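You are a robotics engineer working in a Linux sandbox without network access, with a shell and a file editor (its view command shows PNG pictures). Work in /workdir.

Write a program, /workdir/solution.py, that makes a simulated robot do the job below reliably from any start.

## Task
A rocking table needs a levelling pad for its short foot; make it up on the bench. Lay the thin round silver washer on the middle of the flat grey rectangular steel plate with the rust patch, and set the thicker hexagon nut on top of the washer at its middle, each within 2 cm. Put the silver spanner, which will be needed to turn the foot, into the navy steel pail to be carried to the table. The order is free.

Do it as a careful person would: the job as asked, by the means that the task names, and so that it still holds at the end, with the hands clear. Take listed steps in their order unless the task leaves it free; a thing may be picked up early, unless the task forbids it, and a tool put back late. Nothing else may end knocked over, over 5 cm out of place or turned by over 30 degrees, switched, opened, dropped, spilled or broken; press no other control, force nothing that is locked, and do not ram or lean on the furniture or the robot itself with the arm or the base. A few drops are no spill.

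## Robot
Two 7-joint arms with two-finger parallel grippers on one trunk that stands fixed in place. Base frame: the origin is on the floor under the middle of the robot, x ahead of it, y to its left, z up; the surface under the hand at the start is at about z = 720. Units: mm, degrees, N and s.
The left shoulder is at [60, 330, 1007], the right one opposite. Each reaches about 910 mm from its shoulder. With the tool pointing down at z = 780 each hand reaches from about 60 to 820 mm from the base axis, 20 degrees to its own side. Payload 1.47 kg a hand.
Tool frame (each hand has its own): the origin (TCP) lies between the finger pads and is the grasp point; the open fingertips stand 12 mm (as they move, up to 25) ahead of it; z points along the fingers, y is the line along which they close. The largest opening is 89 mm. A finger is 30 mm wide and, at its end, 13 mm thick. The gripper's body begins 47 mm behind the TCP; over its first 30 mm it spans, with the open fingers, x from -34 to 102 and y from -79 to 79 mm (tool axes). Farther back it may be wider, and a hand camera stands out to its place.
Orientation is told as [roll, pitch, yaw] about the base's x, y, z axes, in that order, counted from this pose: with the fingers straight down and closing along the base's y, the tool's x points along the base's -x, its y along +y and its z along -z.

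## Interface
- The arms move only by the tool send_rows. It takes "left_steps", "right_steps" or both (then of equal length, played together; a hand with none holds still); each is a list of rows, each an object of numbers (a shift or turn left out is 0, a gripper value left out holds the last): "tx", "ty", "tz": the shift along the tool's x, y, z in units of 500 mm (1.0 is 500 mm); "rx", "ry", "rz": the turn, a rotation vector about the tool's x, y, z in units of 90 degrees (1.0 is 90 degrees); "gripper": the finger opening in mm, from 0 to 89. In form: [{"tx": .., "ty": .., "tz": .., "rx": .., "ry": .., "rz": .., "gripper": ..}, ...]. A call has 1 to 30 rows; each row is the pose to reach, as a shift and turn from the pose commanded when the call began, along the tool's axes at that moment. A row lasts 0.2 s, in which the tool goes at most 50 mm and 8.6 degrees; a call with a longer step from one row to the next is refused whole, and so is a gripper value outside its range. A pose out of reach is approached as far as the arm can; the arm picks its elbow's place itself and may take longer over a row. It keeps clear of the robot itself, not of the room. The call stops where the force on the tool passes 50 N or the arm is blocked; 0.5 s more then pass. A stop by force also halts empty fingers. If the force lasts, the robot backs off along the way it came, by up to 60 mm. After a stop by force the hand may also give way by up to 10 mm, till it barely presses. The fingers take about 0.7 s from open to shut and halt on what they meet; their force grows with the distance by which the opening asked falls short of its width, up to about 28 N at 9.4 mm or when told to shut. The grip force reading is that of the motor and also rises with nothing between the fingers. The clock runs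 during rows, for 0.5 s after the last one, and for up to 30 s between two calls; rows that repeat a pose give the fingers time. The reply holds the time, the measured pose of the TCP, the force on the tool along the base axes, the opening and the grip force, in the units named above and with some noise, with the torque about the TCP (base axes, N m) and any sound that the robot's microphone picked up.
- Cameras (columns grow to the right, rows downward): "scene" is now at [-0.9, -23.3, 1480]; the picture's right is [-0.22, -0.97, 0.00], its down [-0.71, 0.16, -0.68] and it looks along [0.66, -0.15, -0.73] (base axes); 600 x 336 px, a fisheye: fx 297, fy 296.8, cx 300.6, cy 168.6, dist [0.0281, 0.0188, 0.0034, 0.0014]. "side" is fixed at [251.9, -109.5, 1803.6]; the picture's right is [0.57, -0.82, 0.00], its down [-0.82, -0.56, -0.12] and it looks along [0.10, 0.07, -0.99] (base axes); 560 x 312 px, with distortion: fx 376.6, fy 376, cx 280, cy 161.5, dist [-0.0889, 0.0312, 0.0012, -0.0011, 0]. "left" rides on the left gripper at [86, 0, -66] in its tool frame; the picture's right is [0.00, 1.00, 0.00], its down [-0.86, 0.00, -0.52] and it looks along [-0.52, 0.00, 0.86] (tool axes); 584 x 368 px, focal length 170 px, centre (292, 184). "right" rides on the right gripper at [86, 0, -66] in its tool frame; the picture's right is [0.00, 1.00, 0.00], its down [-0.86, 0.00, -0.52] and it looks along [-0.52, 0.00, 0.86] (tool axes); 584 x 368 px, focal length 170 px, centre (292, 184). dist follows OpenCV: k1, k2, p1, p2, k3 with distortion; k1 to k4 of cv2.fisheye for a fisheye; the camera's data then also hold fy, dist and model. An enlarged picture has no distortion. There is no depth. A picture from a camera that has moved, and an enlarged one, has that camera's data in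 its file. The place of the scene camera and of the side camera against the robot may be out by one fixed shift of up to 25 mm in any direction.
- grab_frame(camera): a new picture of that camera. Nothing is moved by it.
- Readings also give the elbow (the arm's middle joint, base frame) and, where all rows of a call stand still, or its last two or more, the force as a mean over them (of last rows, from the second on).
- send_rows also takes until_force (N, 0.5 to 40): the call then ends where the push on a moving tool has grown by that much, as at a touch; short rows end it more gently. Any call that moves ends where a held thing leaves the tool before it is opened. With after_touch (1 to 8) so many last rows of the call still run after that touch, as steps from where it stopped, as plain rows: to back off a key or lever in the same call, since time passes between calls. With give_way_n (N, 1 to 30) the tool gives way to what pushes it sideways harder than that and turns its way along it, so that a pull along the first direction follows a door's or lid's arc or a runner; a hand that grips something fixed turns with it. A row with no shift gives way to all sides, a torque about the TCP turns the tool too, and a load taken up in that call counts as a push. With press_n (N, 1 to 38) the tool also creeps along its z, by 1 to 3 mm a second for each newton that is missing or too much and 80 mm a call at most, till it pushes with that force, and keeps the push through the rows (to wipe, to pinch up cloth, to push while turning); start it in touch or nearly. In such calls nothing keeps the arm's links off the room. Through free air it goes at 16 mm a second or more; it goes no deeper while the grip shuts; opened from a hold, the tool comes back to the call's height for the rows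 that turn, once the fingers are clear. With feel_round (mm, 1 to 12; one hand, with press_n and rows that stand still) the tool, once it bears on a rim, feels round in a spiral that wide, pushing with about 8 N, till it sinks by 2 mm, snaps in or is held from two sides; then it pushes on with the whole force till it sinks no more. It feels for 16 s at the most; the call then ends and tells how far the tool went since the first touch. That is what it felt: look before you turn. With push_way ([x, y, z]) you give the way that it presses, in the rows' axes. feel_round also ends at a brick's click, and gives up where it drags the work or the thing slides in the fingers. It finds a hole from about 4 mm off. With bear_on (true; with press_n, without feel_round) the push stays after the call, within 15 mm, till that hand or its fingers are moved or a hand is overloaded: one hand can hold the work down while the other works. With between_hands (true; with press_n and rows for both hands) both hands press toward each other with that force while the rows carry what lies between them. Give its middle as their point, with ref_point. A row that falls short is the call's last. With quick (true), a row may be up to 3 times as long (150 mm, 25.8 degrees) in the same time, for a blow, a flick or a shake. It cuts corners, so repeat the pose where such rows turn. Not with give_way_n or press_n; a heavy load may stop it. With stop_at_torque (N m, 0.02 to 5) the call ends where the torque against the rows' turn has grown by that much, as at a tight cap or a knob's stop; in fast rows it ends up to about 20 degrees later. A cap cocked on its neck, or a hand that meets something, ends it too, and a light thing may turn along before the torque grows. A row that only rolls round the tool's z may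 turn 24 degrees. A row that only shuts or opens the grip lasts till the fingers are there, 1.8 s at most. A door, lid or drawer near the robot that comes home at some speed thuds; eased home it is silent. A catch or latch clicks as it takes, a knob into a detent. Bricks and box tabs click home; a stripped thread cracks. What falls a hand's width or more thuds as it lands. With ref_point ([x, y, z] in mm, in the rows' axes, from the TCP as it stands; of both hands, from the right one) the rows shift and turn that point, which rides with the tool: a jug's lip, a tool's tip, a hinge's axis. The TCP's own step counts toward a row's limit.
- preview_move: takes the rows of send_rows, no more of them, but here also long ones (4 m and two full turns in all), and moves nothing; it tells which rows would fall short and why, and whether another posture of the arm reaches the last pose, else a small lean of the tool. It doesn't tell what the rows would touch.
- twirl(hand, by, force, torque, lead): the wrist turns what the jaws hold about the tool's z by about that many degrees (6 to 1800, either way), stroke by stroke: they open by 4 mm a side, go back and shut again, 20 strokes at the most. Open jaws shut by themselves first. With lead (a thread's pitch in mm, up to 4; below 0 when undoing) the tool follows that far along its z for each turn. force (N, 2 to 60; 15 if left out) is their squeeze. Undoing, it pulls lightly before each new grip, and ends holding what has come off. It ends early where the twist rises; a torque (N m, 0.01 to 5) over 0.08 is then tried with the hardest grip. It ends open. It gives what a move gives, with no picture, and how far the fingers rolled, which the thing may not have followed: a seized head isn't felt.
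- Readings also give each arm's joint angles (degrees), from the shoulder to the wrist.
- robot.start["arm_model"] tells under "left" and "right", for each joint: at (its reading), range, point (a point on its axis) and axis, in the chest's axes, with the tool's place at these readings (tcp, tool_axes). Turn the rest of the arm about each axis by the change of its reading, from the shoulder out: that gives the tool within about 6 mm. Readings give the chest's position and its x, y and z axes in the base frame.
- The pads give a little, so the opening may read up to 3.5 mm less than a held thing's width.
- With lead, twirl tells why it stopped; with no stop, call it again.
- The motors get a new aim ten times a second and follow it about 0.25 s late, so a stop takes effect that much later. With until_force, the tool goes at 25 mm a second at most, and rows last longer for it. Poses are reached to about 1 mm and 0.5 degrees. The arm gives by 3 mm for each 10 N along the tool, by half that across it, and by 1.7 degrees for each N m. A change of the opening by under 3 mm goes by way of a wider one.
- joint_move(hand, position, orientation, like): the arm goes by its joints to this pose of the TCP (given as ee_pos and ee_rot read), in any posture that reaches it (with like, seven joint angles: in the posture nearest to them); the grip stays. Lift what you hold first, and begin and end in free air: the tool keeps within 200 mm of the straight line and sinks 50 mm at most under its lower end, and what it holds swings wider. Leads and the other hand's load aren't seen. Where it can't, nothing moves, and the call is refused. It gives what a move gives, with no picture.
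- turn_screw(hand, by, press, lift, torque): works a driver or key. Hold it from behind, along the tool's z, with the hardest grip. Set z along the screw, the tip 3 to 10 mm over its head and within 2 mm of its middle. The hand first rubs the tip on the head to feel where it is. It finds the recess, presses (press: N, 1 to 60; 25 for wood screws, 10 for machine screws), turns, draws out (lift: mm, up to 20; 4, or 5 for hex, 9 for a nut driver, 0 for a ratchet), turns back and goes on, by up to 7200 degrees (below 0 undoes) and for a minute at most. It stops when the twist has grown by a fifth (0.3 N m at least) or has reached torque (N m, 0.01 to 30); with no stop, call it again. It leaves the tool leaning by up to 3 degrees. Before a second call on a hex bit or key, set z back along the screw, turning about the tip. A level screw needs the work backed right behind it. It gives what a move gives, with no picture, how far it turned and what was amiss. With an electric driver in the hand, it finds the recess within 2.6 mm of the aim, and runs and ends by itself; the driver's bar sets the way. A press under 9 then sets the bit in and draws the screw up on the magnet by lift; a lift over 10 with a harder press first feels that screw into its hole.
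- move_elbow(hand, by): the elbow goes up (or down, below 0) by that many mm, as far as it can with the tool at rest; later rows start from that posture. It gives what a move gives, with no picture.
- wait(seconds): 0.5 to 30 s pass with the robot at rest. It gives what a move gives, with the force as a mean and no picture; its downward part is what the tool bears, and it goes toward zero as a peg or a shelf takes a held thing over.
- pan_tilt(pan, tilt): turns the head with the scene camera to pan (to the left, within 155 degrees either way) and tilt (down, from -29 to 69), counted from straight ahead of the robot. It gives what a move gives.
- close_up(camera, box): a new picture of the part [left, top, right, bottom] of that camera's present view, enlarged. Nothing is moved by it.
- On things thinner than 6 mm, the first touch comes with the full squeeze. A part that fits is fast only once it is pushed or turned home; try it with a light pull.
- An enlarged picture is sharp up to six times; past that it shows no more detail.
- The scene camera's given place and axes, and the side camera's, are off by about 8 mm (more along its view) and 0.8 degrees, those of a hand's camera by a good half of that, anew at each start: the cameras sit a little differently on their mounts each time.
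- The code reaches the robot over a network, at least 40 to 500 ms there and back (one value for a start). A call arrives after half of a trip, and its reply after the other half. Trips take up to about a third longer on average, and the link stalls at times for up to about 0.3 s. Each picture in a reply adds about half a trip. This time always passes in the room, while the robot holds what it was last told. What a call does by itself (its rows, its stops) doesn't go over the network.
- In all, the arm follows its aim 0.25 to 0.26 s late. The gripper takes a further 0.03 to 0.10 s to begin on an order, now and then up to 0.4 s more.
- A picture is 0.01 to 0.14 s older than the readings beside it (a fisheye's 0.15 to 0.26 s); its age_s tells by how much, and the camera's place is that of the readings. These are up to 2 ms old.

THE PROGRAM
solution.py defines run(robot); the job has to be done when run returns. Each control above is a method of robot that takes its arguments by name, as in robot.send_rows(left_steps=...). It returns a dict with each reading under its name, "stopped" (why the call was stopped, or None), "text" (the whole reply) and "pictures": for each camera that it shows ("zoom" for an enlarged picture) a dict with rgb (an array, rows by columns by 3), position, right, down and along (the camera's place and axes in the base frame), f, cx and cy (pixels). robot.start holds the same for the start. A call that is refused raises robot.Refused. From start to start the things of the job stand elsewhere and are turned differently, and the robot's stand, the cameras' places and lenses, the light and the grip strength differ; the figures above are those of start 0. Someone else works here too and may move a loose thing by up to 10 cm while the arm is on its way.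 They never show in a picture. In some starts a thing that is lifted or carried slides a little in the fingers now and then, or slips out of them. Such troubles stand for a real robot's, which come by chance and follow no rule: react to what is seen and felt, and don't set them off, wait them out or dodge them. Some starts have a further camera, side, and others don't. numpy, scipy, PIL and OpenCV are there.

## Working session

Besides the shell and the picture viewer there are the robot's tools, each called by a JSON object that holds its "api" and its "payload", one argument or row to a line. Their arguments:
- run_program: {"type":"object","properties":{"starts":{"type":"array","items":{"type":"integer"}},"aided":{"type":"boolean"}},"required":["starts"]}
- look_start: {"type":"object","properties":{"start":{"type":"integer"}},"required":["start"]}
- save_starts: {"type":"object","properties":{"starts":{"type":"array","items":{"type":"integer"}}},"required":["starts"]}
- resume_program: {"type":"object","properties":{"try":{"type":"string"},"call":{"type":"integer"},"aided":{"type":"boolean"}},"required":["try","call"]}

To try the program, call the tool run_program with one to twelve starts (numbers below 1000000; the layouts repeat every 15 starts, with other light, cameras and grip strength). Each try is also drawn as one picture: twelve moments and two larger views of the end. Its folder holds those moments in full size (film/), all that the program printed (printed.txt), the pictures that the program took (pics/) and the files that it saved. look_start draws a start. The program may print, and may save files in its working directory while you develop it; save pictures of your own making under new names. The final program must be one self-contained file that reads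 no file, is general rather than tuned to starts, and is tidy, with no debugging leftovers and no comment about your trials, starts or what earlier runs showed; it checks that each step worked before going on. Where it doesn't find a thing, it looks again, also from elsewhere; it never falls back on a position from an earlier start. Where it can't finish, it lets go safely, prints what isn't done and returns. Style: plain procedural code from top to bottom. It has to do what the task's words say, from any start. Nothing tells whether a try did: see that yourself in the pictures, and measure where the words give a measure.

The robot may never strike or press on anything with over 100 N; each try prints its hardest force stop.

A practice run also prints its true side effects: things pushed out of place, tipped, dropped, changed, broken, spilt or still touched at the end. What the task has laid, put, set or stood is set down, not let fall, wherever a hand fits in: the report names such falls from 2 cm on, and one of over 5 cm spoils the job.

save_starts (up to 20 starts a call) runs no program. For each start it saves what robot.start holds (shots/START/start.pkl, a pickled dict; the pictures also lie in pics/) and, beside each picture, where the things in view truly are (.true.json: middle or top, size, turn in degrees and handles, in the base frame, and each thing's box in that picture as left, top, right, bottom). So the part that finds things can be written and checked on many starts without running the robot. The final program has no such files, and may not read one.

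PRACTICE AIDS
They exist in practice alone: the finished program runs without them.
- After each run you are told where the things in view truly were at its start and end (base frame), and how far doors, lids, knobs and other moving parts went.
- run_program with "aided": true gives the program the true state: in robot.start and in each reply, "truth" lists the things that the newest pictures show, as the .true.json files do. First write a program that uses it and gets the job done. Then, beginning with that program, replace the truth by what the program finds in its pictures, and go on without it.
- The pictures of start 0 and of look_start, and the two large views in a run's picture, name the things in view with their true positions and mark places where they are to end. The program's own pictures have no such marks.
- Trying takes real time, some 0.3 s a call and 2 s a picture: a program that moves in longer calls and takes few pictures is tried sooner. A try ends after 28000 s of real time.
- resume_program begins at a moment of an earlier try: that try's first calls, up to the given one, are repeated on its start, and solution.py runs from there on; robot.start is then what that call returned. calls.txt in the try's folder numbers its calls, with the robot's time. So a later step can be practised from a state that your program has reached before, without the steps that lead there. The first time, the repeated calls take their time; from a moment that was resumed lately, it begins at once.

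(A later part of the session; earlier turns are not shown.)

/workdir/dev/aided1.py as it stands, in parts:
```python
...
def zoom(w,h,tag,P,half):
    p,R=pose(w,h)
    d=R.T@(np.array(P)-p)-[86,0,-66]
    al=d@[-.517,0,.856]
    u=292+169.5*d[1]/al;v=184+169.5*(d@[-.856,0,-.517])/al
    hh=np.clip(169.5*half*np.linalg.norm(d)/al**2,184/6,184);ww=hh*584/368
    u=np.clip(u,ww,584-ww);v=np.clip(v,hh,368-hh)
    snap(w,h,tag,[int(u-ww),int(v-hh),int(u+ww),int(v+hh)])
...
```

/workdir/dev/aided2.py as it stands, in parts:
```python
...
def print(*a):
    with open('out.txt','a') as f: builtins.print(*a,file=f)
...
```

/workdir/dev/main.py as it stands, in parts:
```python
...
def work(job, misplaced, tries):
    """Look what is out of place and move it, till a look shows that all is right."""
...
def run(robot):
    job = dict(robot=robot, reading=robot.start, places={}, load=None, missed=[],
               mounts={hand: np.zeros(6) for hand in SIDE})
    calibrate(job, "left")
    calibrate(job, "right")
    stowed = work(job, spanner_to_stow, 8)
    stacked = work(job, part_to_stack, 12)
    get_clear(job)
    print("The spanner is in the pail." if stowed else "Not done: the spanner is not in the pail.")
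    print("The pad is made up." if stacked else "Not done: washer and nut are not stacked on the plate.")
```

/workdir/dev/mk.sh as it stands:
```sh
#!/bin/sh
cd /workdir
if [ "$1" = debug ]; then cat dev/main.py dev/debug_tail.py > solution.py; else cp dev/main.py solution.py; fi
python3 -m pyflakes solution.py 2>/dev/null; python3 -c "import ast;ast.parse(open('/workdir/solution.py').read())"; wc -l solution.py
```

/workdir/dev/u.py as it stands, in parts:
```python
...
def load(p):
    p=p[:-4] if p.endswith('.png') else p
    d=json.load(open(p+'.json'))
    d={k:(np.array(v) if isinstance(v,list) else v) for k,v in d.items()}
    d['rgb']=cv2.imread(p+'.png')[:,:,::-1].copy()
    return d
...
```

{"api": "run_program", "payload": {
  "starts": [402,403,404,405,406,407,408,409,410,411,412,416]
}}

```text
start 402: the program ran to its end; ended at 304 s after 177 calls; force stops 0; side effects: none; picture: runs/044_start402/film.png
truly, at the start (base frame, mm): washer middle [348.0, 286.0, 721.0], turned 132.0 degrees; steel hanger plate middle [479.0, 117.0, 722.0], turned -179.0 degrees; nut middle [285.0, 132.0, 724.0], turned -87.0 degrees; spanner middle [298.0, -204.0, 724.0], turned 70.0 degrees; navy steel pail middle [511.0, -173.0, 795.0], turned -155.0 degrees
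truly, at the end (base frame, mm): washer middle [479.0, 116.0, 726.0], turned 131.0 degrees; steel hanger plate middle [479.0, 117.0, 722.0], turned -179.0 degrees; nut middle [481.0, 114.0, 732.0], turned -86.0 degrees; spanner middle [510.0, -173.0, 728.0], turned 20.0 degrees; navy steel pail middle [511.0, -173.0, 795.0], turned -155.0 degrees; chrome heat shield middle [625.0, 235.0, 728.0], turned -76.0 degrees
At 83 s: the right hand stopped in row 8 (right hand): the held thing left the tool; the commanded pose is now the measured one.
At 111 s: the spanner slipped out on lifting.
At 144 s: the right hand stopped in row 7 (right hand): the held thing left the tool; the commanded pose is now the measured one.
The washer is 1 mm off the plate's middle, the nut 3 mm off the washer's.
The spanner is in the pail.
The pad is made up.

start 403: the program ran to its end; ended at 378 s after 198 calls; force stops 0; side effects: none; picture: runs/044_start403/film.png
truly, at the start (base frame, mm): washer middle [326.0, 254.0, 721.0], turned -126.0 degrees; steel hanger plate middle [415.0, 203.0, 722.0], turned 101.0 degrees; nut middle [263.0, 72.0, 724.0], turned 10.0 degrees; spanner middle [325.0, -40.0, 724.0], turned 108.0 degrees; navy steel pail middle [623.0, -205.0, 795.0], turned -7.0 degrees
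truly, at the end (base frame, mm): washer middle [416.0, 202.0, 726.0], turned -125.0 degrees; steel hanger plate middle [415.0, 203.0, 722.0], turned 101.0 degrees; nut middle [415.0, 201.0, 732.0], turned 10.0 degrees; spanner middle [623.0, -206.0, 728.0], turned 13.0 degrees; navy steel pail middle [623.0, -205.0, 795.0], turned -7.0 degrees; chrome heat shield middle [625.0, 235.0, 728.0], turned -76.0 degrees
At 89 s: the right hand stopped in row 1 (right hand): the held thing left the tool; the commanded pose is now the measured one.
At 125 s: the right hand stopped in row 4 (right hand): the held thing left the tool; the commanded pose is now the measured one.
At 160 s: the right hand stopped in row 4 (right hand): the held thing left the tool; the commanded pose is now the measured one.
At 192 s: the fingers did not get hold of the spanner.
The washer is 1 mm off the plate's middle, the nut 1 mm off the washer's.
The spanner is in the pail.
The pad is made up.

start 404: the program ran to its end; ended at 261 s after 136 calls; force stops 0; side effects: none; picture: runs/044_start404/film.png
truly, at the start (base frame, mm): washer middle [324.0, 125.0, 721.0], turned -83.0 degrees; steel hanger plate middle [468.0, 63.0, 722.0], turned 85.0 degrees; nut middle [271.0, 47.0, 724.0], turned -64.0 degrees; spanner middle [291.0, -168.0, 724.0], turned 137.0 degrees; navy steel pail middle [521.0, -148.0, 795.0], turned -43.0 degrees
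truly, at the end (base frame, mm): washer middle [468.0, 62.0, 726.0], turned -73.0 degrees; steel hanger plate middle [468.0, 63.0, 722.0], turned 85.0 degrees; nut middle [466.0, 61.0, 732.0], turned -33.0 degrees; spanner middle [522.0, -148.0, 728.0], turned 22.0 degrees; navy steel pail middle [521.0, -148.0, 795.0], turned -43.0 degrees; chrome heat shield middle [625.0, 235.0, 728.0], turned -76.0 degrees
The washer is 1 mm off the plate's middle, the nut 2 mm off the washer's.
The spanner is in the pail.
The pad is made up.

start 405: the program ran to its end; ended at 207 s after 125 calls; force stops 0; side effects: none; picture: runs/044_start405/film.png
truly, at the start (base frame, mm): washer middle [351.0, 204.0, 721.0], turned 10.0 degrees; steel hanger plate middle [388.0, 15.0, 722.0], turned -35.0 degrees; nut middle [278.0, 15.0, 724.0], turned 176.0 degrees; spanner middle [302.0, -127.0, 724.0], turned 8.0 degrees; navy steel pail middle [620.0, -181.0, 795.0], turned -7.0 degrees
truly, at the end (base frame, mm): washer middle [386.0, 16.0, 726.0], turned 10.0 degrees; steel hanger plate middle [388.0, 15.0, 722.0], turned -35.0 degrees; nut middle [387.0, 16.0, 732.0], turned 176.0 degrees; spanner middle [620.0, -180.0, 728.0], turned 16.0 degrees; navy steel pail middle [620.0, -181.0, 795.0], turned -7.0 degrees
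The washer is 2 mm off the plate's middle, the nut 1 mm off the washer's.
The spanner is in the pail.
The pad is made up.

start 406: the program ran to its end; ended at 222 s after 127 calls; force stops 0; side effects: none; picture: runs/044_start406/film.png
truly, at the start (base frame, mm): washer middle [399.0, 180.0, 721.0], turned -7.0 degrees; steel hanger plate middle [475.0, 127.0, 722.0], turned -118.0 degrees; nut middle [339.0, -17.0, 724.0], turned 22.0 degrees; spanner middle [385.0, -204.0, 724.0], turned -79.0 degrees; navy steel pail middle [659.0, -185.0, 795.0], turned -72.0 degrees
truly, at the end (base frame, mm): washer middle [475.0, 127.0, 726.0], turned -6.0 degrees; steel hanger plate middle [475.0, 127.0, 722.0], turned -118.0 degrees; nut middle [477.0, 126.0, 732.0], turned 23.0 degrees; spanner middle [659.0, -184.0, 728.0], turned 14.0 degrees; navy steel pail middle [659.0, -185.0, 795.0], turned -72.0 degrees
The washer is 1 mm off the plate's middle, the nut 1 mm off the washer's.
The spanner is in the pail.
The pad is made up.

start 407: the program ran to its end; ended at 359 s after 197 calls; force stops 0; side effects: none; picture: runs/044_start407/film.png
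truly, at the start (base frame, mm): washer middle [401.0, 227.0, 721.0], turned 73.0 degrees; steel hanger plate middle [479.0, 123.0, 722.0], turned 176.0 degrees; nut middle [368.0, 63.0, 724.0], turned 15.0 degrees; spanner middle [328.0, -261.0, 724.0], turned -11.0 degrees; navy steel pail middle [433.0, -81.0, 795.0], turned -165.0 degrees
truly, at the end (base frame, mm): washer middle [480.0, 122.0, 726.0], turned 74.0 degrees; steel hanger plate middle [479.0, 123.0, 722.0], turned 176.0 degrees; nut middle [481.0, 123.0, 732.0], turned -44.0 degrees; spanner middle [434.0, -79.0, 728.0], turned 35.0 degrees; navy steel pail middle [433.0, -81.0, 795.0], turned -165.0 degrees; chrome heat shield middle [625.0, 235.0, 728.0], turned -76.0 degrees
At 130 s: the right hand stopped in row 8 (right hand): the held thing left the tool; the commanded pose is now the measured one.
At 162 s: the right hand stopped in row 9 (right hand): the held thing left the tool; the commanded pose is now the measured one.
The washer is 1 mm off the plate's middle, the nut 1 mm off the washer's.
The spanner is in the pail.
The pad is made up.

start 408: the program ran to its end; ended at 325 s after 166 calls; force stops 0; side effects: none; picture: runs/044_start408/film.png
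truly, at the start (base frame, mm): washer middle [370.0, 352.0, 721.0], turned -54.0 degrees; steel hanger plate middle [437.0, 166.0, 722.0], turned -70.0 degrees; nut middle [322.0, 180.0, 724.0], turned -14.0 degrees; spanner middle [268.0, -28.0, 724.0], turned 137.0 degrees; navy steel pail middle [467.0, -165.0, 795.0], turned 2.0 degrees; chrome heat shield middle [625.0, 285.0, 728.0], turned -76.0 degrees; lid middle [880.0, 320.0, 955.0], turned -80.0 degrees
truly, at the end (base frame, mm): washer middle [437.0, 167.0, 726.0], turned -53.0 degrees; steel hanger plate middle [437.0, 166.0, 722.0], turned -70.0 degrees; nut middle [437.0, 168.0, 732.0], turned -14.0 degrees; spanner middle [466.0, -165.0, 728.0], turned 23.0 degrees; navy steel pail middle [467.0, -165.0, 795.0], turned 2.0 degrees; chrome heat shield middle [625.0, 285.0, 728.0], turned -76.0 degrees
The washer is 1 mm off the plate's middle, the nut 1 mm off the washer's.
The spanner is in the pail.
The pad is made up.

start 409: the program ran to its end; ended at 339 s after 173 calls; force stops 0; side effects: none; picture: runs/044_start409/film.png
truly, at the start (base frame, mm): washer middle [435.0, 169.0, 721.0], turned 175.0 degrees; steel hanger plate middle [539.0, 84.0, 722.0], turned 21.0 degrees; nut middle [336.0, 71.0, 724.0], turned 77.0 degrees; spanner middle [384.0, -310.0, 724.0], turned -99.0 degrees; navy steel pail middle [545.0, -163.0, 795.0], turned 80.0 degrees
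truly, at the end (base frame, mm): washer middle [539.0, 84.0, 726.0], turned 174.0 degrees; steel hanger plate middle [539.0, 84.0, 722.0], turned 21.0 degrees; nut middle [539.0, 83.0, 732.0], turned 77.0 degrees; spanner middle [546.0, -161.0, 728.0], turned 20.0 degrees; navy steel pail middle [545.0, -163.0, 795.0], turned 80.0 degrees
At 217 s: the washer slipped out on lifting.
At 250 s: the washer slipped out.
The washer is 0 mm off the plate's middle, the nut 1 mm off the washer's.
The spanner is in the pail.
The pad is made up.

start 410: the program ran to its end; ended at 221 s after 125 calls; force stops 0; side effects: none; picture: runs/044_start410/film.png
truly, at the start (base frame, mm): washer middle [412.0, 233.0, 721.0], turned 16.0 degrees; steel hanger plate middle [466.0, 84.0, 722.0], turned -19.0 degrees; nut middle [306.0, 116.0, 724.0], turned -172.0 degrees; spanner middle [355.0, -145.0, 724.0], turned -56.0 degrees; navy steel pail middle [602.0, -156.0, 795.0], turned -20.0 degrees
truly, at the end (base frame, mm): washer middle [465.0, 83.0, 726.0], turned 16.0 degrees; steel hanger plate middle [466.0, 84.0, 722.0], turned -19.0 degrees; nut middle [466.0, 83.0, 732.0], turned -173.0 degrees; spanner middle [603.0, -155.0, 728.0], turned 19.0 degrees; navy steel pail middle [602.0, -156.0, 795.0], turned -20.0 degrees
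The washer is 1 mm off the plate's middle, the nut 1 mm off the washer's.
The spanner is in the pail.
The pad is made up.

start 411: the program ran to its end; ended at 225 s after 141 calls; force stops 0; side effects: none; picture: runs/044_start411/film.png
truly, at the start (base frame, mm): washer middle [356.0, 198.0, 721.0], turned 72.0 degrees; steel hanger plate middle [410.0, 126.0, 722.0], turned 6.0 degrees; nut middle [306.0, 32.0, 724.0], turned 53.0 degrees; spanner middle [305.0, -196.0, 724.0], turned 178.0 degrees; navy steel pail middle [602.0, -133.0, 795.0], turned -145.0 degrees
truly, at the end (base frame, mm): washer middle [409.0, 126.0, 726.0], turned 73.0 degrees; steel hanger plate middle [410.0, 126.0, 722.0], turned 6.0 degrees; nut middle [410.0, 124.0, 732.0], turned 53.0 degrees; spanner middle [601.0, -133.0, 728.0], turned 21.0 degrees; navy steel pail middle [602.0, -133.0, 795.0], turned -145.0 degrees; chrome heat shield middle [625.0, 285.0, 728.0], turned -76.0 degrees
The washer is 1 mm off the plate's middle, the nut 2 mm off the washer's.
The spanner is in the pail.
The pad is made up.

start 412: the program ran to its end; ended at 220 s after 144 calls; force stops 0; side effects: none; picture: runs/044_start412/film.png
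truly, at the start (base frame, mm): washer middle [334.0, 109.0, 721.0], turned 126.0 degrees; steel hanger plate middle [389.0, -17.0, 722.0], turned -97.0 degrees; nut middle [233.0, 56.0, 724.0], turned 122.0 degrees; spanner middle [298.0, -208.0, 724.0], turned 57.0 degrees; navy steel pail middle [616.0, -76.0, 795.0], turned 87.0 degrees
truly, at the end (base frame, mm): washer middle [390.0, -19.0, 726.0], turned 125.0 degrees; steel hanger plate middle [389.0, -17.0, 722.0], turned -97.0 degrees; nut middle [392.0, -17.0, 732.0], turned 122.0 degrees; spanner middle [616.0, -76.0, 728.0], turned 25.0 degrees; navy steel pail middle [616.0, -76.0, 795.0], turned 87.0 degrees; chrome heat shield middle [625.0, 235.0, 728.0], turned -76.0 degrees
The washer is 1 mm off the plate's middle, the nut 3 mm off the washer's.
The spanner is in the pail.
The pad is made up.

start 416: the program ran to its end; ended at 199 s after 125 calls; force stops 0; side effects: none; picture: runs/044_start416/film.png
truly, at the start (base frame, mm): washer middle [264.0, 133.0, 721.0], turned 104.0 degrees; steel hanger plate middle [418.0, 63.0, 722.0], turned -36.0 degrees; nut middle [225.0, 6.0, 724.0], turned 102.0 degrees; spanner middle [276.0, -291.0, 724.0], turned 93.0 degrees; navy steel pail middle [473.0, -181.0, 795.0], turned 83.0 degrees
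truly, at the end (base frame, mm): washer middle [420.0, 61.0, 726.0], turned 103.0 degrees; steel hanger plate middle [418.0, 63.0, 722.0], turned -36.0 degrees; nut middle [421.0, 59.0, 732.0], turned 102.0 degrees; spanner middle [472.0, -181.0, 728.0], turned 20.0 degrees; navy steel pail middle [473.0, -181.0, 795.0], turned 83.0 degrees; chrome heat shield middle [625.0, 235.0, 728.0], turned -76.0 degrees
The washer is 3 mm off the plate's middle, the nut 2 mm off the washer's.
The spanner is in the pail.
The pad is made up.
```

```bash
cd /workdir; python3 - <<'E'
import pickle,numpy as np,glob
for p in sorted(glob.glob('runs/044*/debug.pkl')):
    L=pickle.load(open(p,'rb'));C=L['calls'];out=[]
    for i,c in enumerate(C):
        if c['stack'][:3]==['send','pick','stow_spanner']:
            h='left' if 'left_steps' in c['opts'] else 'right'
            m=[m for m in L['matches'] if m['name']=='held spanner' and m['ncall']<=i][-1]
            a=np.linalg.norm(m['result'][1]-c[h+'_ee_pos'][:2])
            end=''
            for d in C[i+1:]:
                if d.get('stopped') and 'left the tool' in d['stopped'] or d['call']=='send_rows' and 'let_go' in d['stack'][:2]:
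                    end=f"{'SLIP' if d['stopped'] or 'put_back' in d['stack'] else 'ok'} +{d['time']-c['time']:.0f}s z{d[h+'_ee_pos'][2]:.0f}";break
            out.append(f"[{c['time']:.0f}s ahead {a:.1f} z {c[h+'_ee_pos'][2]:.1f} w {c[h+'_width']} f {c[h+'_finger_force']} Fz {c[h+'_contact_force'][2]:.0f} {end}]")
    print(p[9:17],*out)
E
python3 dev/tr.py runs/044_start403 158 225 | cut -c1-200
```

```text
start402 [79s ahead 28.4 z 745.1 w 13.5 f 24.8 Fz 4 SLIP +4s z894] [109s ahead 28.0 z 745.3 w 13.3 f 24.8 Fz 4 SLIP +3s z770] [141s ahead 27.3 z 745.1 w 13.2 f 25.2 Fz 3 SLIP +4s z865] [174s ahead 27.2 z 745.3 w 13.6 f 25.0 Fz 3 ok +22s z749]
start403 [82s ahead 27.9 z 745.4 w 13.3 f 27.8 Fz 3 SLIP +6s z1017] [123s ahead 28.9 z 745.3 w 13.5 f 27.8 Fz 3 SLIP +2s z771] [158s ahead 26.9 z 745.2 w 13.3 f 19.4 Fz 4 SLIP +2s z769] [192s ahead 17.3 z 744.6 w 0.1 f 21.0 Fz -0 SLIP +2s z745] [239s ahead 28.8 z 745.0 w 12.9 f 23.3 Fz 4 ok +24s z749]
start404 [115s ahead 29.5 z 745.0 w 13.2 f 28.2 Fz 5 ok +24s z750]
start405 [80s ahead 29.0 z 745.2 w 13.2 f 27.4 Fz 4 ok +22s z749]
start406 [85s ahead 27.8 z 745.4 w 13.4 f 24.0 Fz 4 ok +23s z749]
start407 [126s ahead 28.3 z 745.1 w 13.1 f 23.7 Fz 3 SLIP +4s z880] [158s ahead 27.7 z 745.1 w 13.4 f 27.7 Fz 4 SLIP +4s z900] [222s ahead 28.6 z 745.4 w 12.9 f 23.6 Fz 4 ok +23s z749]
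start408 [181s ahead 28.0 z 745.2 w 13.2 f 17.6 Fz 3 ok +24s z749]
start409 [123s ahead 28.9 z 745.1 w 13.5 f 25.4 Fz 4 ok +25s z752]
start410 [86s ahead 26.7 z 745.3 w 13.2 f 19.6 Fz 4 ok +24s z750]
start411 [86s ahead 26.8 z 745.3 w 13.5 f 16.5 Fz 4 ok +25s z749]
start412 [76s ahead 27.7 z 745.1 w 13.4 f 18.2 Fz 4 ok +21s z749]
start416 [80s ahead 27.3 z 745.2 w 13.5 f 27.6 Fz 5 ok +21s z749]
74 160.2 r [337 -70 769] [  0   0 -67] w 0.1 f 22.1 F [ 0  0 -1] move<pick<stow_spanner stopped in row 4 (right hand): the held thing left the tool; the comma
75 161.7 r [336 -71 769] [  0   0 -67] w 10.9 f 0.0 F [0 1 0] put_back<back_off<get_clear 
76 163.2 r [336 -70 794] [  0   0 -67] w 10.9 f 0.0 F [1 0 0] move<let_go<put_back 
77 165.4 r [336 -71 934] [  0   0 -67] w 10.9 f 0.0 F [1 0 0] move<rise<park 
78 169.5 r [ 321 -381 1016] [  0   0 169] w 10.9 f 0.1 F [ 0 -1  0] move<park<back_off 
79 172.0 r [ 580 -212 1015] [   0    0 -167] w 36.1 f 0.0 F [1 0 0] move<fly<seen_from_above 
80 172.0 pic 102 look<track<seen_from_above  [pail 0.84 @[ 623.3 -205.9] 0]
81 172.0 pic 103 look<spanner_to_stow<work  [spanner 0.07 @[ 594.5 -238. ] 308]
82 177.0 r [294 -79 936] [   0    0 -133] w 36.1 f 0.0 F [0 0 1] move<fly<seen_from_above 
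83 177.0 pic 105 look<track<seen_from_above  [spanner 0.90 @[325.6 -45.3] 114]
84 181.1 r [338 -70 795] [  0   0 -66] w 27.8 f 0.0 F [0 0 0] move<go_low<reach_round 
85 181.1 pic 107 look<track<reach_round  [spanner 0.79 @[326.7 -47.1] 113]
86 185.1 r [336 -72 755] [  0   0 -66] w 27.8 f 0.1 F [-1 -1  0] feel_down<reach_round<approach 
87 187.9 r [337 -72 745] [  0   0 -66] w 27.8 f 0.0 F [-1  0  0] feel_down<reach_round<approach stopped in row 11 (right hand): the force on the tool changed by as mu
88 187.9 pic 111 look<between_fingers<reach_round  [held spanner 0.07 @[336.  -54.1] 122]
89 192.3 r [338 -71 745] [  0   0 -66] w 0.1 f 21.0 F [0 0 0] stow_spanner<put_in_place<work 
90 193.8 r [338 -71 745] [  0   0 -66] w 10.8 f 0.0 F [0 0 1] put_back<back_off<get_clear 
91 195.2 r [337 -72 768] [  0   0 -66] w 10.8 f 0.0 F [1 1 0] move<let_go<put_back 
92 197.7 r [338 -72 936] [  0   0 -66] w 10.8 f 0.1 F [0 0 0] move<rise<park 
93 201.9 r [ 318 -379 1015] [  0   0 169] w 10.8 f 0.0 F [-1  1 -1] move<park<back_off 
94 205.1 r [ 579 -216 1018] [   0    0 -168] w 36.0 f 0.1 F [0 1 0] move<fly<seen_from_above 
95 205.1 pic 120 look<track<seen_from_above  [pail 0.84 @[ 623.  -205.8] 0]
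96 205.1 pic 121 look<spanner_to_stow<work  [spanner 0.08 @[ 596. -241.] 309]
97 210.7 r [295 -80 934] [   0    0 -133] w 36.0 f 0.0 F [0 0 0] move<fly<seen_from_above 
98 210.7 pic 123 look<track<seen_from_above  [spanner 0.14 @[317.4 -30.8] 177]
99 210.7 pic 124 seen_near<find<approach 
100 210.7 pic 125 look<likely_places<seen_near  [spanner 0.68 @[367.4  37.6] 111]
101 210.7 pic 126 look<likely_places<seen_near  [spanner 0.16 @[ 221. -134.] 279]
102 210.7 pic 128 look<likely_places<seen_near  [spanner 0.17 @[217.3  21.2] 99]
103 222.4 r [339   4 934] [   0    0 -130] w 36.0 f 0.0 F [0 1 0] move<fly<seen_from_above 
104 222.4 pic 130 look<track<seen_from_above  [spanner 0.89 @[367.1  37.4] 111]
```

```bash
cd /workdir; python3 - <<'E'
import pickle,numpy as np,glob,collections
S=collections.defaultdict(list);per=[]
for p in sorted(glob.glob('runs/0[234]*/debug.pkl')):
    try: L=pickle.load(open(p,'rb'))
    except Exception: continue
    C=L['calls'];n=collections.Counter()
    for i,c in enumerate(C):
        if c['stack'][:3]==['send','pick','stow_spanner']:
            h='left' if 'left_steps' in c['opts'] else 'right'
            if c[h+'_width']<9: continue
            n['picks']+=1
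            for d in C[i+1:]:
                if d['call']!='send_rows': continue
                if d[h+'_width']<9 or d['stopped'] and 'left the tool' in d['stopped']:
                    n['slips']+=1;S['spanner'].append((round(d['time']-c['time']),round(d[h+'_ee_pos'][2]),round(float(np.linalg.norm(np.subtract(d[h+'_ee_pos'],c[h+'_ee_pos'])[:2]))),d['stack'][2]+'<'+d['stack'][3],p[5:-10]));break
                if 'let_go' in d['stack'][:2]: break
    if n['picks']: per.append((n['picks'],n['slips']))
print(len(per),collections.Counter(s for _,s in per))
for s in sorted(S['spanner']): print(s)
E
```

```text
50 Counter({0: 42, 1: 3, 2: 3, 3: 2})
(2, 769, 1, 'move<pick', '026_start39')
(2, 769, 1, 'move<pick', '044_start403')
(2, 770, 0, 'move<pick', '044_start402')
(2, 770, 1, 'move<pick', '026_start42')
(2, 771, 1, 'move<pick', '044_start403')
(4, 865, 1, 'move<rise', '044_start402')
(4, 871, 1, 'move<rise', '026_start42')
(4, 880, 3, 'move<rise', '044_start407')
(4, 894, 1, 'move<rise', '044_start402')
(4, 900, 3, 'move<rise', '044_start407')
(5, 895, 2, 'move<rise', '030_start200')
(5, 908, 1, 'move<rise', '030_start20')
(5, 995, 1, 'move<rise', '030_start109')
(5, 1016, 2, 'move<rise', '044_start403')
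(6, 1014, 2, 'move<rise', '030_start109')
```

```bash
cd /workdir; python3 - <<'E'
p='/workdir/dev/main.py';s=open(p).read()
s=s.replace("work(job, spanner_to_stow, 8)","work(job, spanner_to_stow, 12)").replace("work(job, part_to_stack, 12)","work(job, part_to_stack, 16)")
open(p,'w').write(s)
import ast,collections
t=ast.parse(s)
uses=collections.Counter(n.id for n in ast.walk(t) if isinstance(n,ast.Name) and isinstance(n.ctx,ast.Load))
for n in t.body:
    if isinstance(n,ast.FunctionDef):
        if not uses[n.name]: print('unused fn',n.name)
        st={x.id for x in ast.walk(n) if isinstance(x,ast.Name) and isinstance(x.ctx,ast.Store)}|{a.arg for a in n.args.args}
        ld={x.id for x in ast.walk(n) if isinstance(x,ast.Name) and isinstance(x.ctx,ast.Load)}
        if st-ld-{'_'}: print(n.name,st-ld-{'_'})
    elif isinstance(n,ast.Assign):
        for x in ast.walk(n.targets[0]):
            if isinstance(x,ast.Name) and not uses[x.id]: print('unused',x.id)
E
awk 'length>106{print FNR": "length}' dev/main.py; grep -n -i -E "trial|start [0-9]|debug|earlier|open\(|truth|pickle" dev/main.py; diff dev/main_v4.py dev/main.py; dev/mk.sh; cp dev/main.py dev/main_v6.py; md5sum solution.py
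```

```text
unused fn run
22a23
> HAND_MIDDLE = 28.0      # hand and camera fit best into a pail whose middle is this far ahead of the TCP
44c45
<                     lift=25, every=360, ahead=(30,)),
---
>                     lift=25, every=360, ahead=(HAND_MIDDLE,)),
393a395,402
> def ease_elbow(job, hand):
>     """Swing the elbow out if the upper arm is upright and twisted: so bent, the arm hardly gives."""
>     _, lean, twist = job["reading"][hand + "_joint angles"][:3]
>     too_high = job["reading"][hand + "_elbow"][2] - 1225
>     if abs(lean) < 38 and abs(twist) > 45 and too_high > 10:
>         job["reading"] = job["robot"].move_elbow(hand=hand, by=-too_high)
> 
> 
395a405
>     ease_elbow(job, hand)
400c410
<         follow(job, hand, way_to(job, hand, xy, z - 7, None, 1.8), until_force=force)
---
>         follow(job, hand, way_to(job, hand, xy, z - 7, None, 1.2), until_force=force)
664,665c674,676
<     if seen and distance(seen[0], xy) < 4:
<         spot = spot + seen[0] - xy
---
>     along, aside = (seen[0] - xy) @ turn(heading) if seen else (np.inf, np.inf)
>     if abs(along) < 7 and abs(aside) < 4:
>         spot = spot + aside * unit(heading + 90)
779c790
<     """Lay the spanner flat on the pail's floor, with the hand inside the pail."""
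---
>     """Lay the spanner flat on the pail's floor; hand and spanner share what play there is."""
788,789c799,800
<         require(22 < ahead < 38, "the spanner has slid too far for the hand to fit into the pail")
<         spot = xy - ahead * unit(heading)
---
>         require(abs(ahead - HAND_MIDDLE) < 7.5, "the spanner has slid too far to fit into the pail")
>         spot = xy - (ahead + HAND_MIDDLE) / 2 * unit(heading)
952,953c963,964
<     stowed = work(job, spanner_to_stow, 8)
<     stacked = work(job, part_to_stack, 12)
---
>     stowed = work(job, spanner_to_stow, 12)
>     stacked = work(job, part_to_stack, 16)
967 solution.py
589a1c42593d0a2210a7d92da78760bd  solution.py
```

{"api": "run_program", "payload": {
  "starts": [510,511,512,513,514,515,516,517,518,519,520,521]
}}

```text
start 510: the program ran to its end; ended at 236 s after 166 calls; force stops 0; side effects: none; picture: runs/045_start510/film.png
truly, at the start (base frame, mm): washer middle [351.0, 204.0, 721.0], turned 10.0 degrees; steel hanger plate middle [388.0, 15.0, 722.0], turned -35.0 degrees; nut middle [278.0, 15.0, 724.0], turned 176.0 degrees; spanner middle [302.0, -127.0, 724.0], turned 8.0 degrees; navy steel pail middle [620.0, -181.0, 795.0], turned -7.0 degrees
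truly, at the end (base frame, mm): washer middle [389.0, 15.0, 726.0], turned -2.0 degrees; steel hanger plate middle [388.0, 15.0, 722.0], turned -35.0 degrees; nut middle [389.0, 12.0, 732.0], turned 176.0 degrees; spanner middle [620.0, -180.0, 728.0], turned 15.0 degrees; navy steel pail middle [620.0, -181.0, 795.0], turned -7.0 degrees
At 166 s: the washer slipped out.
The washer is 1 mm off the plate's middle, the nut 3 mm off the washer's.
The spanner is in the pail.
The pad is made up.

start 511: the program ran to its end; ended at 928 s after 480 calls; force stops 0; side effects: spanner was dropped, not set down; spanner was let fall 8 cm into its place; picture: runs/045_start511/film.png
truly, at the start (base frame, mm): washer middle [399.0, 180.0, 721.0], turned -7.0 degrees; steel hanger plate middle [475.0, 127.0, 722.0], turned -118.0 degrees; nut middle [339.0, -17.0, 724.0], turned 22.0 degrees; spanner middle [385.0, -204.0, 724.0], turned -79.0 degrees; navy steel pail middle [659.0, -185.0, 795.0], turned -72.0 degrees
truly, at the end (base frame, mm): washer middle [474.0, 126.0, 726.0], turned -33.0 degrees; steel hanger plate middle [475.0, 127.0, 722.0], turned -118.0 degrees; nut middle [477.0, 126.0, 732.0], turned 13.0 degrees; spanner middle [374.0, -18.0, 724.0], turned -55.0 degrees; navy steel pail middle [659.0, -185.0, 795.0], turned -72.0 degrees
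At 160 s: the right hand stopped in row 10 (right hand): the held thing left the tool; the commanded pose is now the measured one.
At 230 s: the right hand stopped in row 9 (right hand): the held thing left the tool; the commanded pose is now the measured one.
At 273 s: the fingers did not get hold of the spanner.
At 307 s: the fingers did not get hold of the spanner.
At 341 s: the fingers did not get hold of the spanner.
At 375 s: the fingers did not get hold of the spanner.
At 406 s: the fingers met something beside the spanner.
At 439 s: the fingers did not get hold of the spanner.
At 473 s: the fingers did not get hold of the spanner.
At 509 s: the fingers did not get hold of the spanner.
At 542 s: the fingers did not get hold of the spanner.
At 573 s: the fingers met something beside the spanner.
At 656 s: the left hand stopped in row 3 (left hand): the held thing left the tool; the commanded pose is now the measured one.
At 719 s: the fingers did not get hold of the nut.
At 750 s: the fingers did not get hold of the nut.
At 782 s: the fingers did not get hold of the nut.
At 812 s: the fingers did not get hold of the nut.
At 843 s: the fingers did not get hold of the nut.
At 873 s: the fingers did not get hold of the nut.
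The washer is 0 mm off the plate's middle, the nut 3 mm off the washer's.
Not done: the spanner is not in the pail.
The pad is made up.

start 512: the program ran to its end; ended at 217 s after 125 calls; force stops 0; side effects: none; picture: runs/045_start512/film.png
truly, at the start (base frame, mm): washer middle [401.0, 227.0, 721.0], turned 73.0 degrees; steel hanger plate middle [479.0, 123.0, 722.0], turned 176.0 degrees; nut middle [368.0, 63.0, 724.0], turned 15.0 degrees; spanner middle [328.0, -261.0, 724.0], turned -11.0 degrees; navy steel pail middle [433.0, -81.0, 795.0], turned -165.0 degrees
truly, at the end (base frame, mm): washer middle [478.0, 124.0, 726.0], turned 74.0 degrees; steel hanger plate middle [479.0, 123.0, 722.0], turned 176.0 degrees; nut middle [478.0, 123.0, 732.0], turned -45.0 degrees; spanner middle [432.0, -81.0, 728.0], turned 34.0 degrees; navy steel pail middle [433.0, -81.0, 795.0], turned -165.0 degrees; chrome heat shield middle [625.0, 235.0, 728.0], turned -76.0 degrees
The washer is 1 mm off the plate's middle, the nut 1 mm off the washer's.
The spanner is in the pail.
The pad is made up.

start 513: the program ran to its end; ended at 271 s after 160 calls; force stops 0; side effects: none; picture: runs/045_start513/film.png
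truly, at the start (base frame, mm): washer middle [370.0, 352.0, 721.0], turned -54.0 degrees; steel hanger plate middle [437.0, 166.0, 722.0], turned -70.0 degrees; nut middle [322.0, 180.0, 724.0], turned -14.0 degrees; spanner middle [268.0, -28.0, 724.0], turned 137.0 degrees; navy steel pail middle [467.0, -165.0, 795.0], turned 2.0 degrees
truly, at the end (base frame, mm): washer middle [439.0, 166.0, 726.0], turned -53.0 degrees; steel hanger plate middle [437.0, 166.0, 722.0], turned -70.0 degrees; nut middle [438.0, 165.0, 732.0], turned -15.0 degrees; spanner middle [465.0, -165.0, 728.0], turned 23.0 degrees; navy steel pail middle [467.0, -165.0, 795.0], turned 2.0 degrees; chrome heat shield middle [625.0, 285.0, 728.0], turned -76.0 degrees
The washer is 2 mm off the plate's middle, the nut 1 mm off the washer's.
The spanner is in the pail.
The pad is made up.

start 514: the program ran to its end; ended at 226 s after 125 calls; force stops 0; side effects: none; picture: runs/045_start514/film.png
truly, at the start (base frame, mm): washer middle [435.0, 169.0, 721.0], turned 175.0 degrees; steel hanger plate middle [539.0, 84.0, 722.0], turned 21.0 degrees; nut middle [336.0, 71.0, 724.0], turned 77.0 degrees; spanner middle [384.0, -310.0, 724.0], turned -99.0 degrees; navy steel pail middle [545.0, -163.0, 795.0], turned 80.0 degrees
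truly, at the end (base frame, mm): washer middle [539.0, 85.0, 726.0], turned 175.0 degrees; steel hanger plate middle [539.0, 84.0, 722.0], turned 21.0 degrees; nut middle [538.0, 83.0, 732.0], turned 78.0 degrees; spanner middle [545.0, -162.0, 728.0], turned 20.0 degrees; navy steel pail middle [545.0, -163.0, 795.0], turned 80.0 degrees
The washer is 1 mm off the plate's middle, the nut 2 mm off the washer's.
The spanner is in the pail.
The pad is made up.

start 515: the program ran to its end; ended at 271 s after 137 calls; force stops 0; side effects: none; picture: runs/045_start515/film.png
truly, at the start (base frame, mm): washer middle [412.0, 233.0, 721.0], turned 16.0 degrees; steel hanger plate middle [466.0, 84.0, 722.0], turned -19.0 degrees; nut middle [306.0, 116.0, 724.0], turned -172.0 degrees; spanner middle [355.0, -145.0, 724.0], turned -56.0 degrees; navy steel pail middle [602.0, -156.0, 795.0], turned -20.0 degrees
truly, at the end (base frame, mm): washer middle [466.0, 86.0, 726.0], turned 16.0 degrees; steel hanger plate middle [466.0, 84.0, 722.0], turned -19.0 degrees; nut middle [466.0, 87.0, 732.0], turned -171.0 degrees; spanner middle [603.0, -154.0, 728.0], turned 19.0 degrees; navy steel pail middle [602.0, -156.0, 795.0], turned -20.0 degrees
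The washer is 3 mm off the plate's middle, the nut 1 mm off the washer's.
The spanner is in the pail.
The pad is made up.

start 516: the program ran to its end; ended at 198 s after 127 calls; force stops 0; side effects: none; picture: runs/045_start516/film.png
truly, at the start (base frame, mm): washer middle [356.0, 198.0, 721.0], turned 72.0 degrees; steel hanger plate middle [410.0, 126.0, 722.0], turned 6.0 degrees; nut middle [306.0, 32.0, 724.0], turned 53.0 degrees; spanner middle [305.0, -196.0, 724.0], turned 178.0 degrees; navy steel pail middle [602.0, -133.0, 795.0], turned -145.0 degrees
truly, at the end (base frame, mm): washer middle [409.0, 124.0, 726.0], turned 73.0 degrees; steel hanger plate middle [410.0, 126.0, 722.0], turned 6.0 degrees; nut middle [410.0, 123.0, 732.0], turned 54.0 degrees; spanner middle [602.0, -133.0, 728.0], turned 21.0 degrees; navy steel pail middle [602.0, -133.0, 795.0], turned -145.0 degrees; chrome heat shield middle [625.0, 285.0, 728.0], turned -76.0 degrees
The washer is 2 mm off the plate's middle, the nut 1 mm off the washer's.
The spanner is in the pail.
The pad is made up.

start 517: the program ran to its end; ended at 270 s after 128 calls; force stops 0; side effects: none; picture: runs/045_start517/film.png
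truly, at the start (base frame, mm): washer middle [334.0, 109.0, 721.0], turned 126.0 degrees; steel hanger plate middle [389.0, -17.0, 722.0], turned -97.0 degrees; nut middle [233.0, 56.0, 724.0], turned 122.0 degrees; spanner middle [298.0, -208.0, 724.0], turned 57.0 degrees; navy steel pail middle [616.0, -76.0, 795.0], turned 87.0 degrees
truly, at the end (base frame, mm): washer middle [388.0, -19.0, 726.0], turned 116.0 degrees; steel hanger plate middle [389.0, -17.0, 722.0], turned -97.0 degrees; nut middle [389.0, -18.0, 732.0], turned 123.0 degrees; spanner middle [615.0, -76.0, 728.0], turned 25.0 degrees; navy steel pail middle [616.0, -76.0, 795.0], turned 87.0 degrees; chrome heat shield middle [625.0, 235.0, 728.0], turned -76.0 degrees
The washer is 2 mm off the plate's middle, the nut 1 mm off the washer's.
The spanner is in the pail.
The pad is made up.

start 518: the program ran to its end; ended at 233 s after 140 calls; force stops 0; side effects: none; picture: runs/045_start518/film.png
truly, at the start (base frame, mm): washer middle [397.0, 240.0, 721.0], turned -24.0 degrees; steel hanger plate middle [471.0, 35.0, 722.0], turned 50.0 degrees; nut middle [258.0, 90.0, 724.0], turned 105.0 degrees; spanner middle [296.0, -140.0, 724.0], turned 150.0 degrees; navy steel pail middle [644.0, -184.0, 795.0], turned -84.0 degrees
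truly, at the end (base frame, mm): washer middle [473.0, 34.0, 726.0], turned -25.0 degrees; steel hanger plate middle [471.0, 35.0, 722.0], turned 50.0 degrees; nut middle [473.0, 30.0, 732.0], turned 105.0 degrees; spanner middle [642.0, -184.0, 728.0], turned 14.0 degrees; navy steel pail middle [644.0, -184.0, 795.0], turned -84.0 degrees; chrome heat shield middle [625.0, 235.0, 728.0], turned -76.0 degrees
The washer is 2 mm off the plate's middle, the nut 3 mm off the washer's.
The spanner is in the pail.
The pad is made up.

start 519: the program ran to its end; ended at 251 s after 165 calls; force stops 0; side effects: none; picture: runs/045_start519/film.png
truly, at the start (base frame, mm): washer middle [376.0, 130.0, 721.0], turned -64.0 degrees; steel hanger plate middle [530.0, 105.0, 722.0], turned -115.0 degrees; nut middle [345.0, 59.0, 724.0], turned 111.0 degrees; spanner middle [418.0, -26.0, 724.0], turned 169.0 degrees; navy steel pail middle [694.0, -97.0, 795.0], turned -91.0 degrees
truly, at the end (base frame, mm): washer middle [531.0, 104.0, 726.0], turned -64.0 degrees; steel hanger plate middle [530.0, 105.0, 722.0], turned -115.0 degrees; nut middle [532.0, 104.0, 732.0], turned 112.0 degrees; spanner middle [693.0, -98.0, 728.0], turned 21.0 degrees; navy steel pail middle [694.0, -97.0, 795.0], turned -91.0 degrees
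The washer is 1 mm off the plate's middle, the nut 1 mm off the washer's.
The spanner is in the pail.
The pad is made up.

start 520: the program ran to its end; ended at 255 s after 158 calls; force stops 0; side effects: none; picture: runs/045_start520/film.png
truly, at the start (base frame, mm): washer middle [425.0, 214.0, 721.0], turned -136.0 degrees; steel hanger plate middle [559.0, 117.0, 722.0], turned 74.0 degrees; nut middle [390.0, 188.0, 724.0], turned 35.0 degrees; spanner middle [327.0, -167.0, 724.0], turned 157.0 degrees; navy steel pail middle [680.0, -208.0, 795.0], turned -101.0 degrees
truly, at the end (base frame, mm): washer middle [560.0, 117.0, 726.0], turned -131.0 degrees; steel hanger plate middle [559.0, 117.0, 722.0], turned 74.0 degrees; nut middle [560.0, 117.0, 732.0], turned 36.0 degrees; spanner middle [681.0, -208.0, 728.0], turned 12.0 degrees; navy steel pail middle [680.0, -208.0, 795.0], turned -101.0 degrees
The washer is 1 mm off the plate's middle, the nut 1 mm off the washer's.
The spanner is in the pail.
The pad is made up.

start 521: the program ran to its end; ended at 264 s after 135 calls; force stops 0; side effects: none; picture: runs/045_start521/film.png
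truly, at the start (base frame, mm): washer middle [264.0, 133.0, 721.0], turned 104.0 degrees; steel hanger plate middle [418.0, 63.0, 722.0], turned -36.0 degrees; nut middle [225.0, 6.0, 724.0], turned 102.0 degrees; spanner middle [276.0, -291.0, 724.0], turned 93.0 degrees; navy steel pail middle [473.0, -181.0, 795.0], turned 83.0 degrees
truly, at the end (base frame, mm): washer middle [417.0, 64.0, 726.0], turned 112.0 degrees; steel hanger plate middle [418.0, 63.0, 722.0], turned -36.0 degrees; nut middle [417.0, 64.0, 732.0], turned 102.0 degrees; spanner middle [472.0, -180.0, 728.0], turned 20.0 degrees; navy steel pail middle [473.0, -181.0, 795.0], turned 83.0 degrees; chrome heat shield middle [625.0, 235.0, 728.0], turned -76.0 degrees
The washer is 1 mm off the plate's middle, the nut 0 mm off the washer's.
The spanner is in the pail.
The pad is made up.
```

```bash
cd /workdir; python3 - <<'E'
import glob,os,json
from PIL import Image, ImageDraw
d='runs/045_start511'
F=sorted(glob.glob(d+'/pics/*zoom.png'),key=lambda f:int(os.path.basename(f).split('_')[0]))
cu=[l.split() for l in open(d+'/calls.txt') if 'close_up' in l]
sel=[]
for f,c in zip(F,cu):
    j=json.load(open(f[:-3]+'json'));t=float(c[1])
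    if (145<t<310 or 700<t<760 or 880<t<905) and j['position'][2]<1010 : sel.append((f,t,j['position']))
print(len(sel))
for s in sel: print(os.path.basename(s[0]),s[1],s[2],end=' | ')
sel=[s for s in sel]
W=Image.new('RGB',(1800,190*((len(sel)+5)//6)))
for i,(f,t,p) in enumerate(sel):
    im=Image.open(f).convert('RGB').resize((300,189)).point(lambda v:int(255*(v/255)**0.7));ImageDraw.Draw(im).text((3,3),f"{t:.0f}s z{p[2]:.0f}",fill='yellow')
    W.paste(im,(i%6*300,i//6*190))
W.save('/tmp/m511.png')
E
```

```text
44
104_zoom.png 150.9 [419.5, -169.0, 811.7] | 108_zoom.png 157.0 [420.1, -169.6, 836.6] | 119_zoom.png 176.5 [443.0, -90.4, 999.3] | 120_zoom.png 178.3 [443.0, -90.5, 999.3] | 121_zoom.png 181.8 [443.0, -90.5, 999.3] | 122_zoom.png 183.6 [443.0, -90.5, 999.3] | 125_zoom.png 186.9 [423.4, -23.8, 1004.7] | 127_zoom.png 192.5 [432.4, -96.9, 860.3] | 132_zoom.png 201.4 [431.4, -94.9, 811.5] | 135_zoom.png 208.2 [421.7, -22.1, 1002.0] | 138_zoom.png 213.4 [433.4, -94.9, 859.6] | 141_zoom.png 221.1 [431.2, -95.4, 811.6] | 145_zoom.png 226.9 [431.8, -95.7, 834.6] | 155_zoom.png 246.2 [425.2, -27.5, 998.6] | 156_zoom.png 248.1 [425.2, -27.6, 998.6] | 157_zoom.png 251.4 [425.2, -27.6, 998.6] | 158_zoom.png 253.2 [425.2, -27.6, 998.6] | 161_zoom.png 257.0 [391.6, 10.8, 1002.6] | 163_zoom.png 262.3 [403.1, -63.2, 861.8] | 167_zoom.png 268.5 [403.1, -64.2, 819.2] | 178_zoom.png 290.8 [390.8, 10.3, 1001.8] | 180_zoom.png 296.0 [405.7, -65.3, 859.2] | 184_zoom.png 301.9 [402.7, -63.1, 819.7] | 391_zoom.png 702.0 [512.0, 107.2, 999.1] | 392_zoom.png 702.9 [512.0, 107.2, 999.1] | 393_zoom.png 703.3 [512.0, 107.2, 999.1] | 395_zoom.png 705.6 [372.1, -35.6, 1000.4] | 397_zoom.png 707.1 [374.1, -36.6, 1000.7] | 399_zoom.png 710.3 [423.3, 9.9, 861.1] | 402_zoom.png 715.7 [424.3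, 8.5, 817.3] | 409_zoom.png 732.2 [510.4, 106.9, 996.3] | 410_zoom.png 733.1 [510.4, 106.8, 996.1] | 412_zoom.png 733.6 [510.4, 106.8, 996.1] | 414_zoom.png 736.7 [373.3, -40.1, 1006.2] | 416_zoom.png 738.3 [374.5, -36.0, 1000.4] | 418_zoom.png 740.9 [403.5, -69.6, 860.1] | 421_zoom.png 745.9 [403.0, -68.8, 816.9] | 504_zoom.png 887.5 [510.7, 108.9, 998.1] | 505_zoom.png 888.4 [510.7, 108.7, 998.1] | 506_zoom.png 888.9 [510.7, 108.8, 998.1] | 508_zoom.png 891.3 [370.3, -42.3, 1001.9] | 510_zoom.png 892.9 [368.3, -38.7, 1000.4] | 512_zoom.png 896.1 [417.7, 9.7, 860.6] | 516_zoom.png 902.7 [417.0, 8.9, 816.4] | 
```

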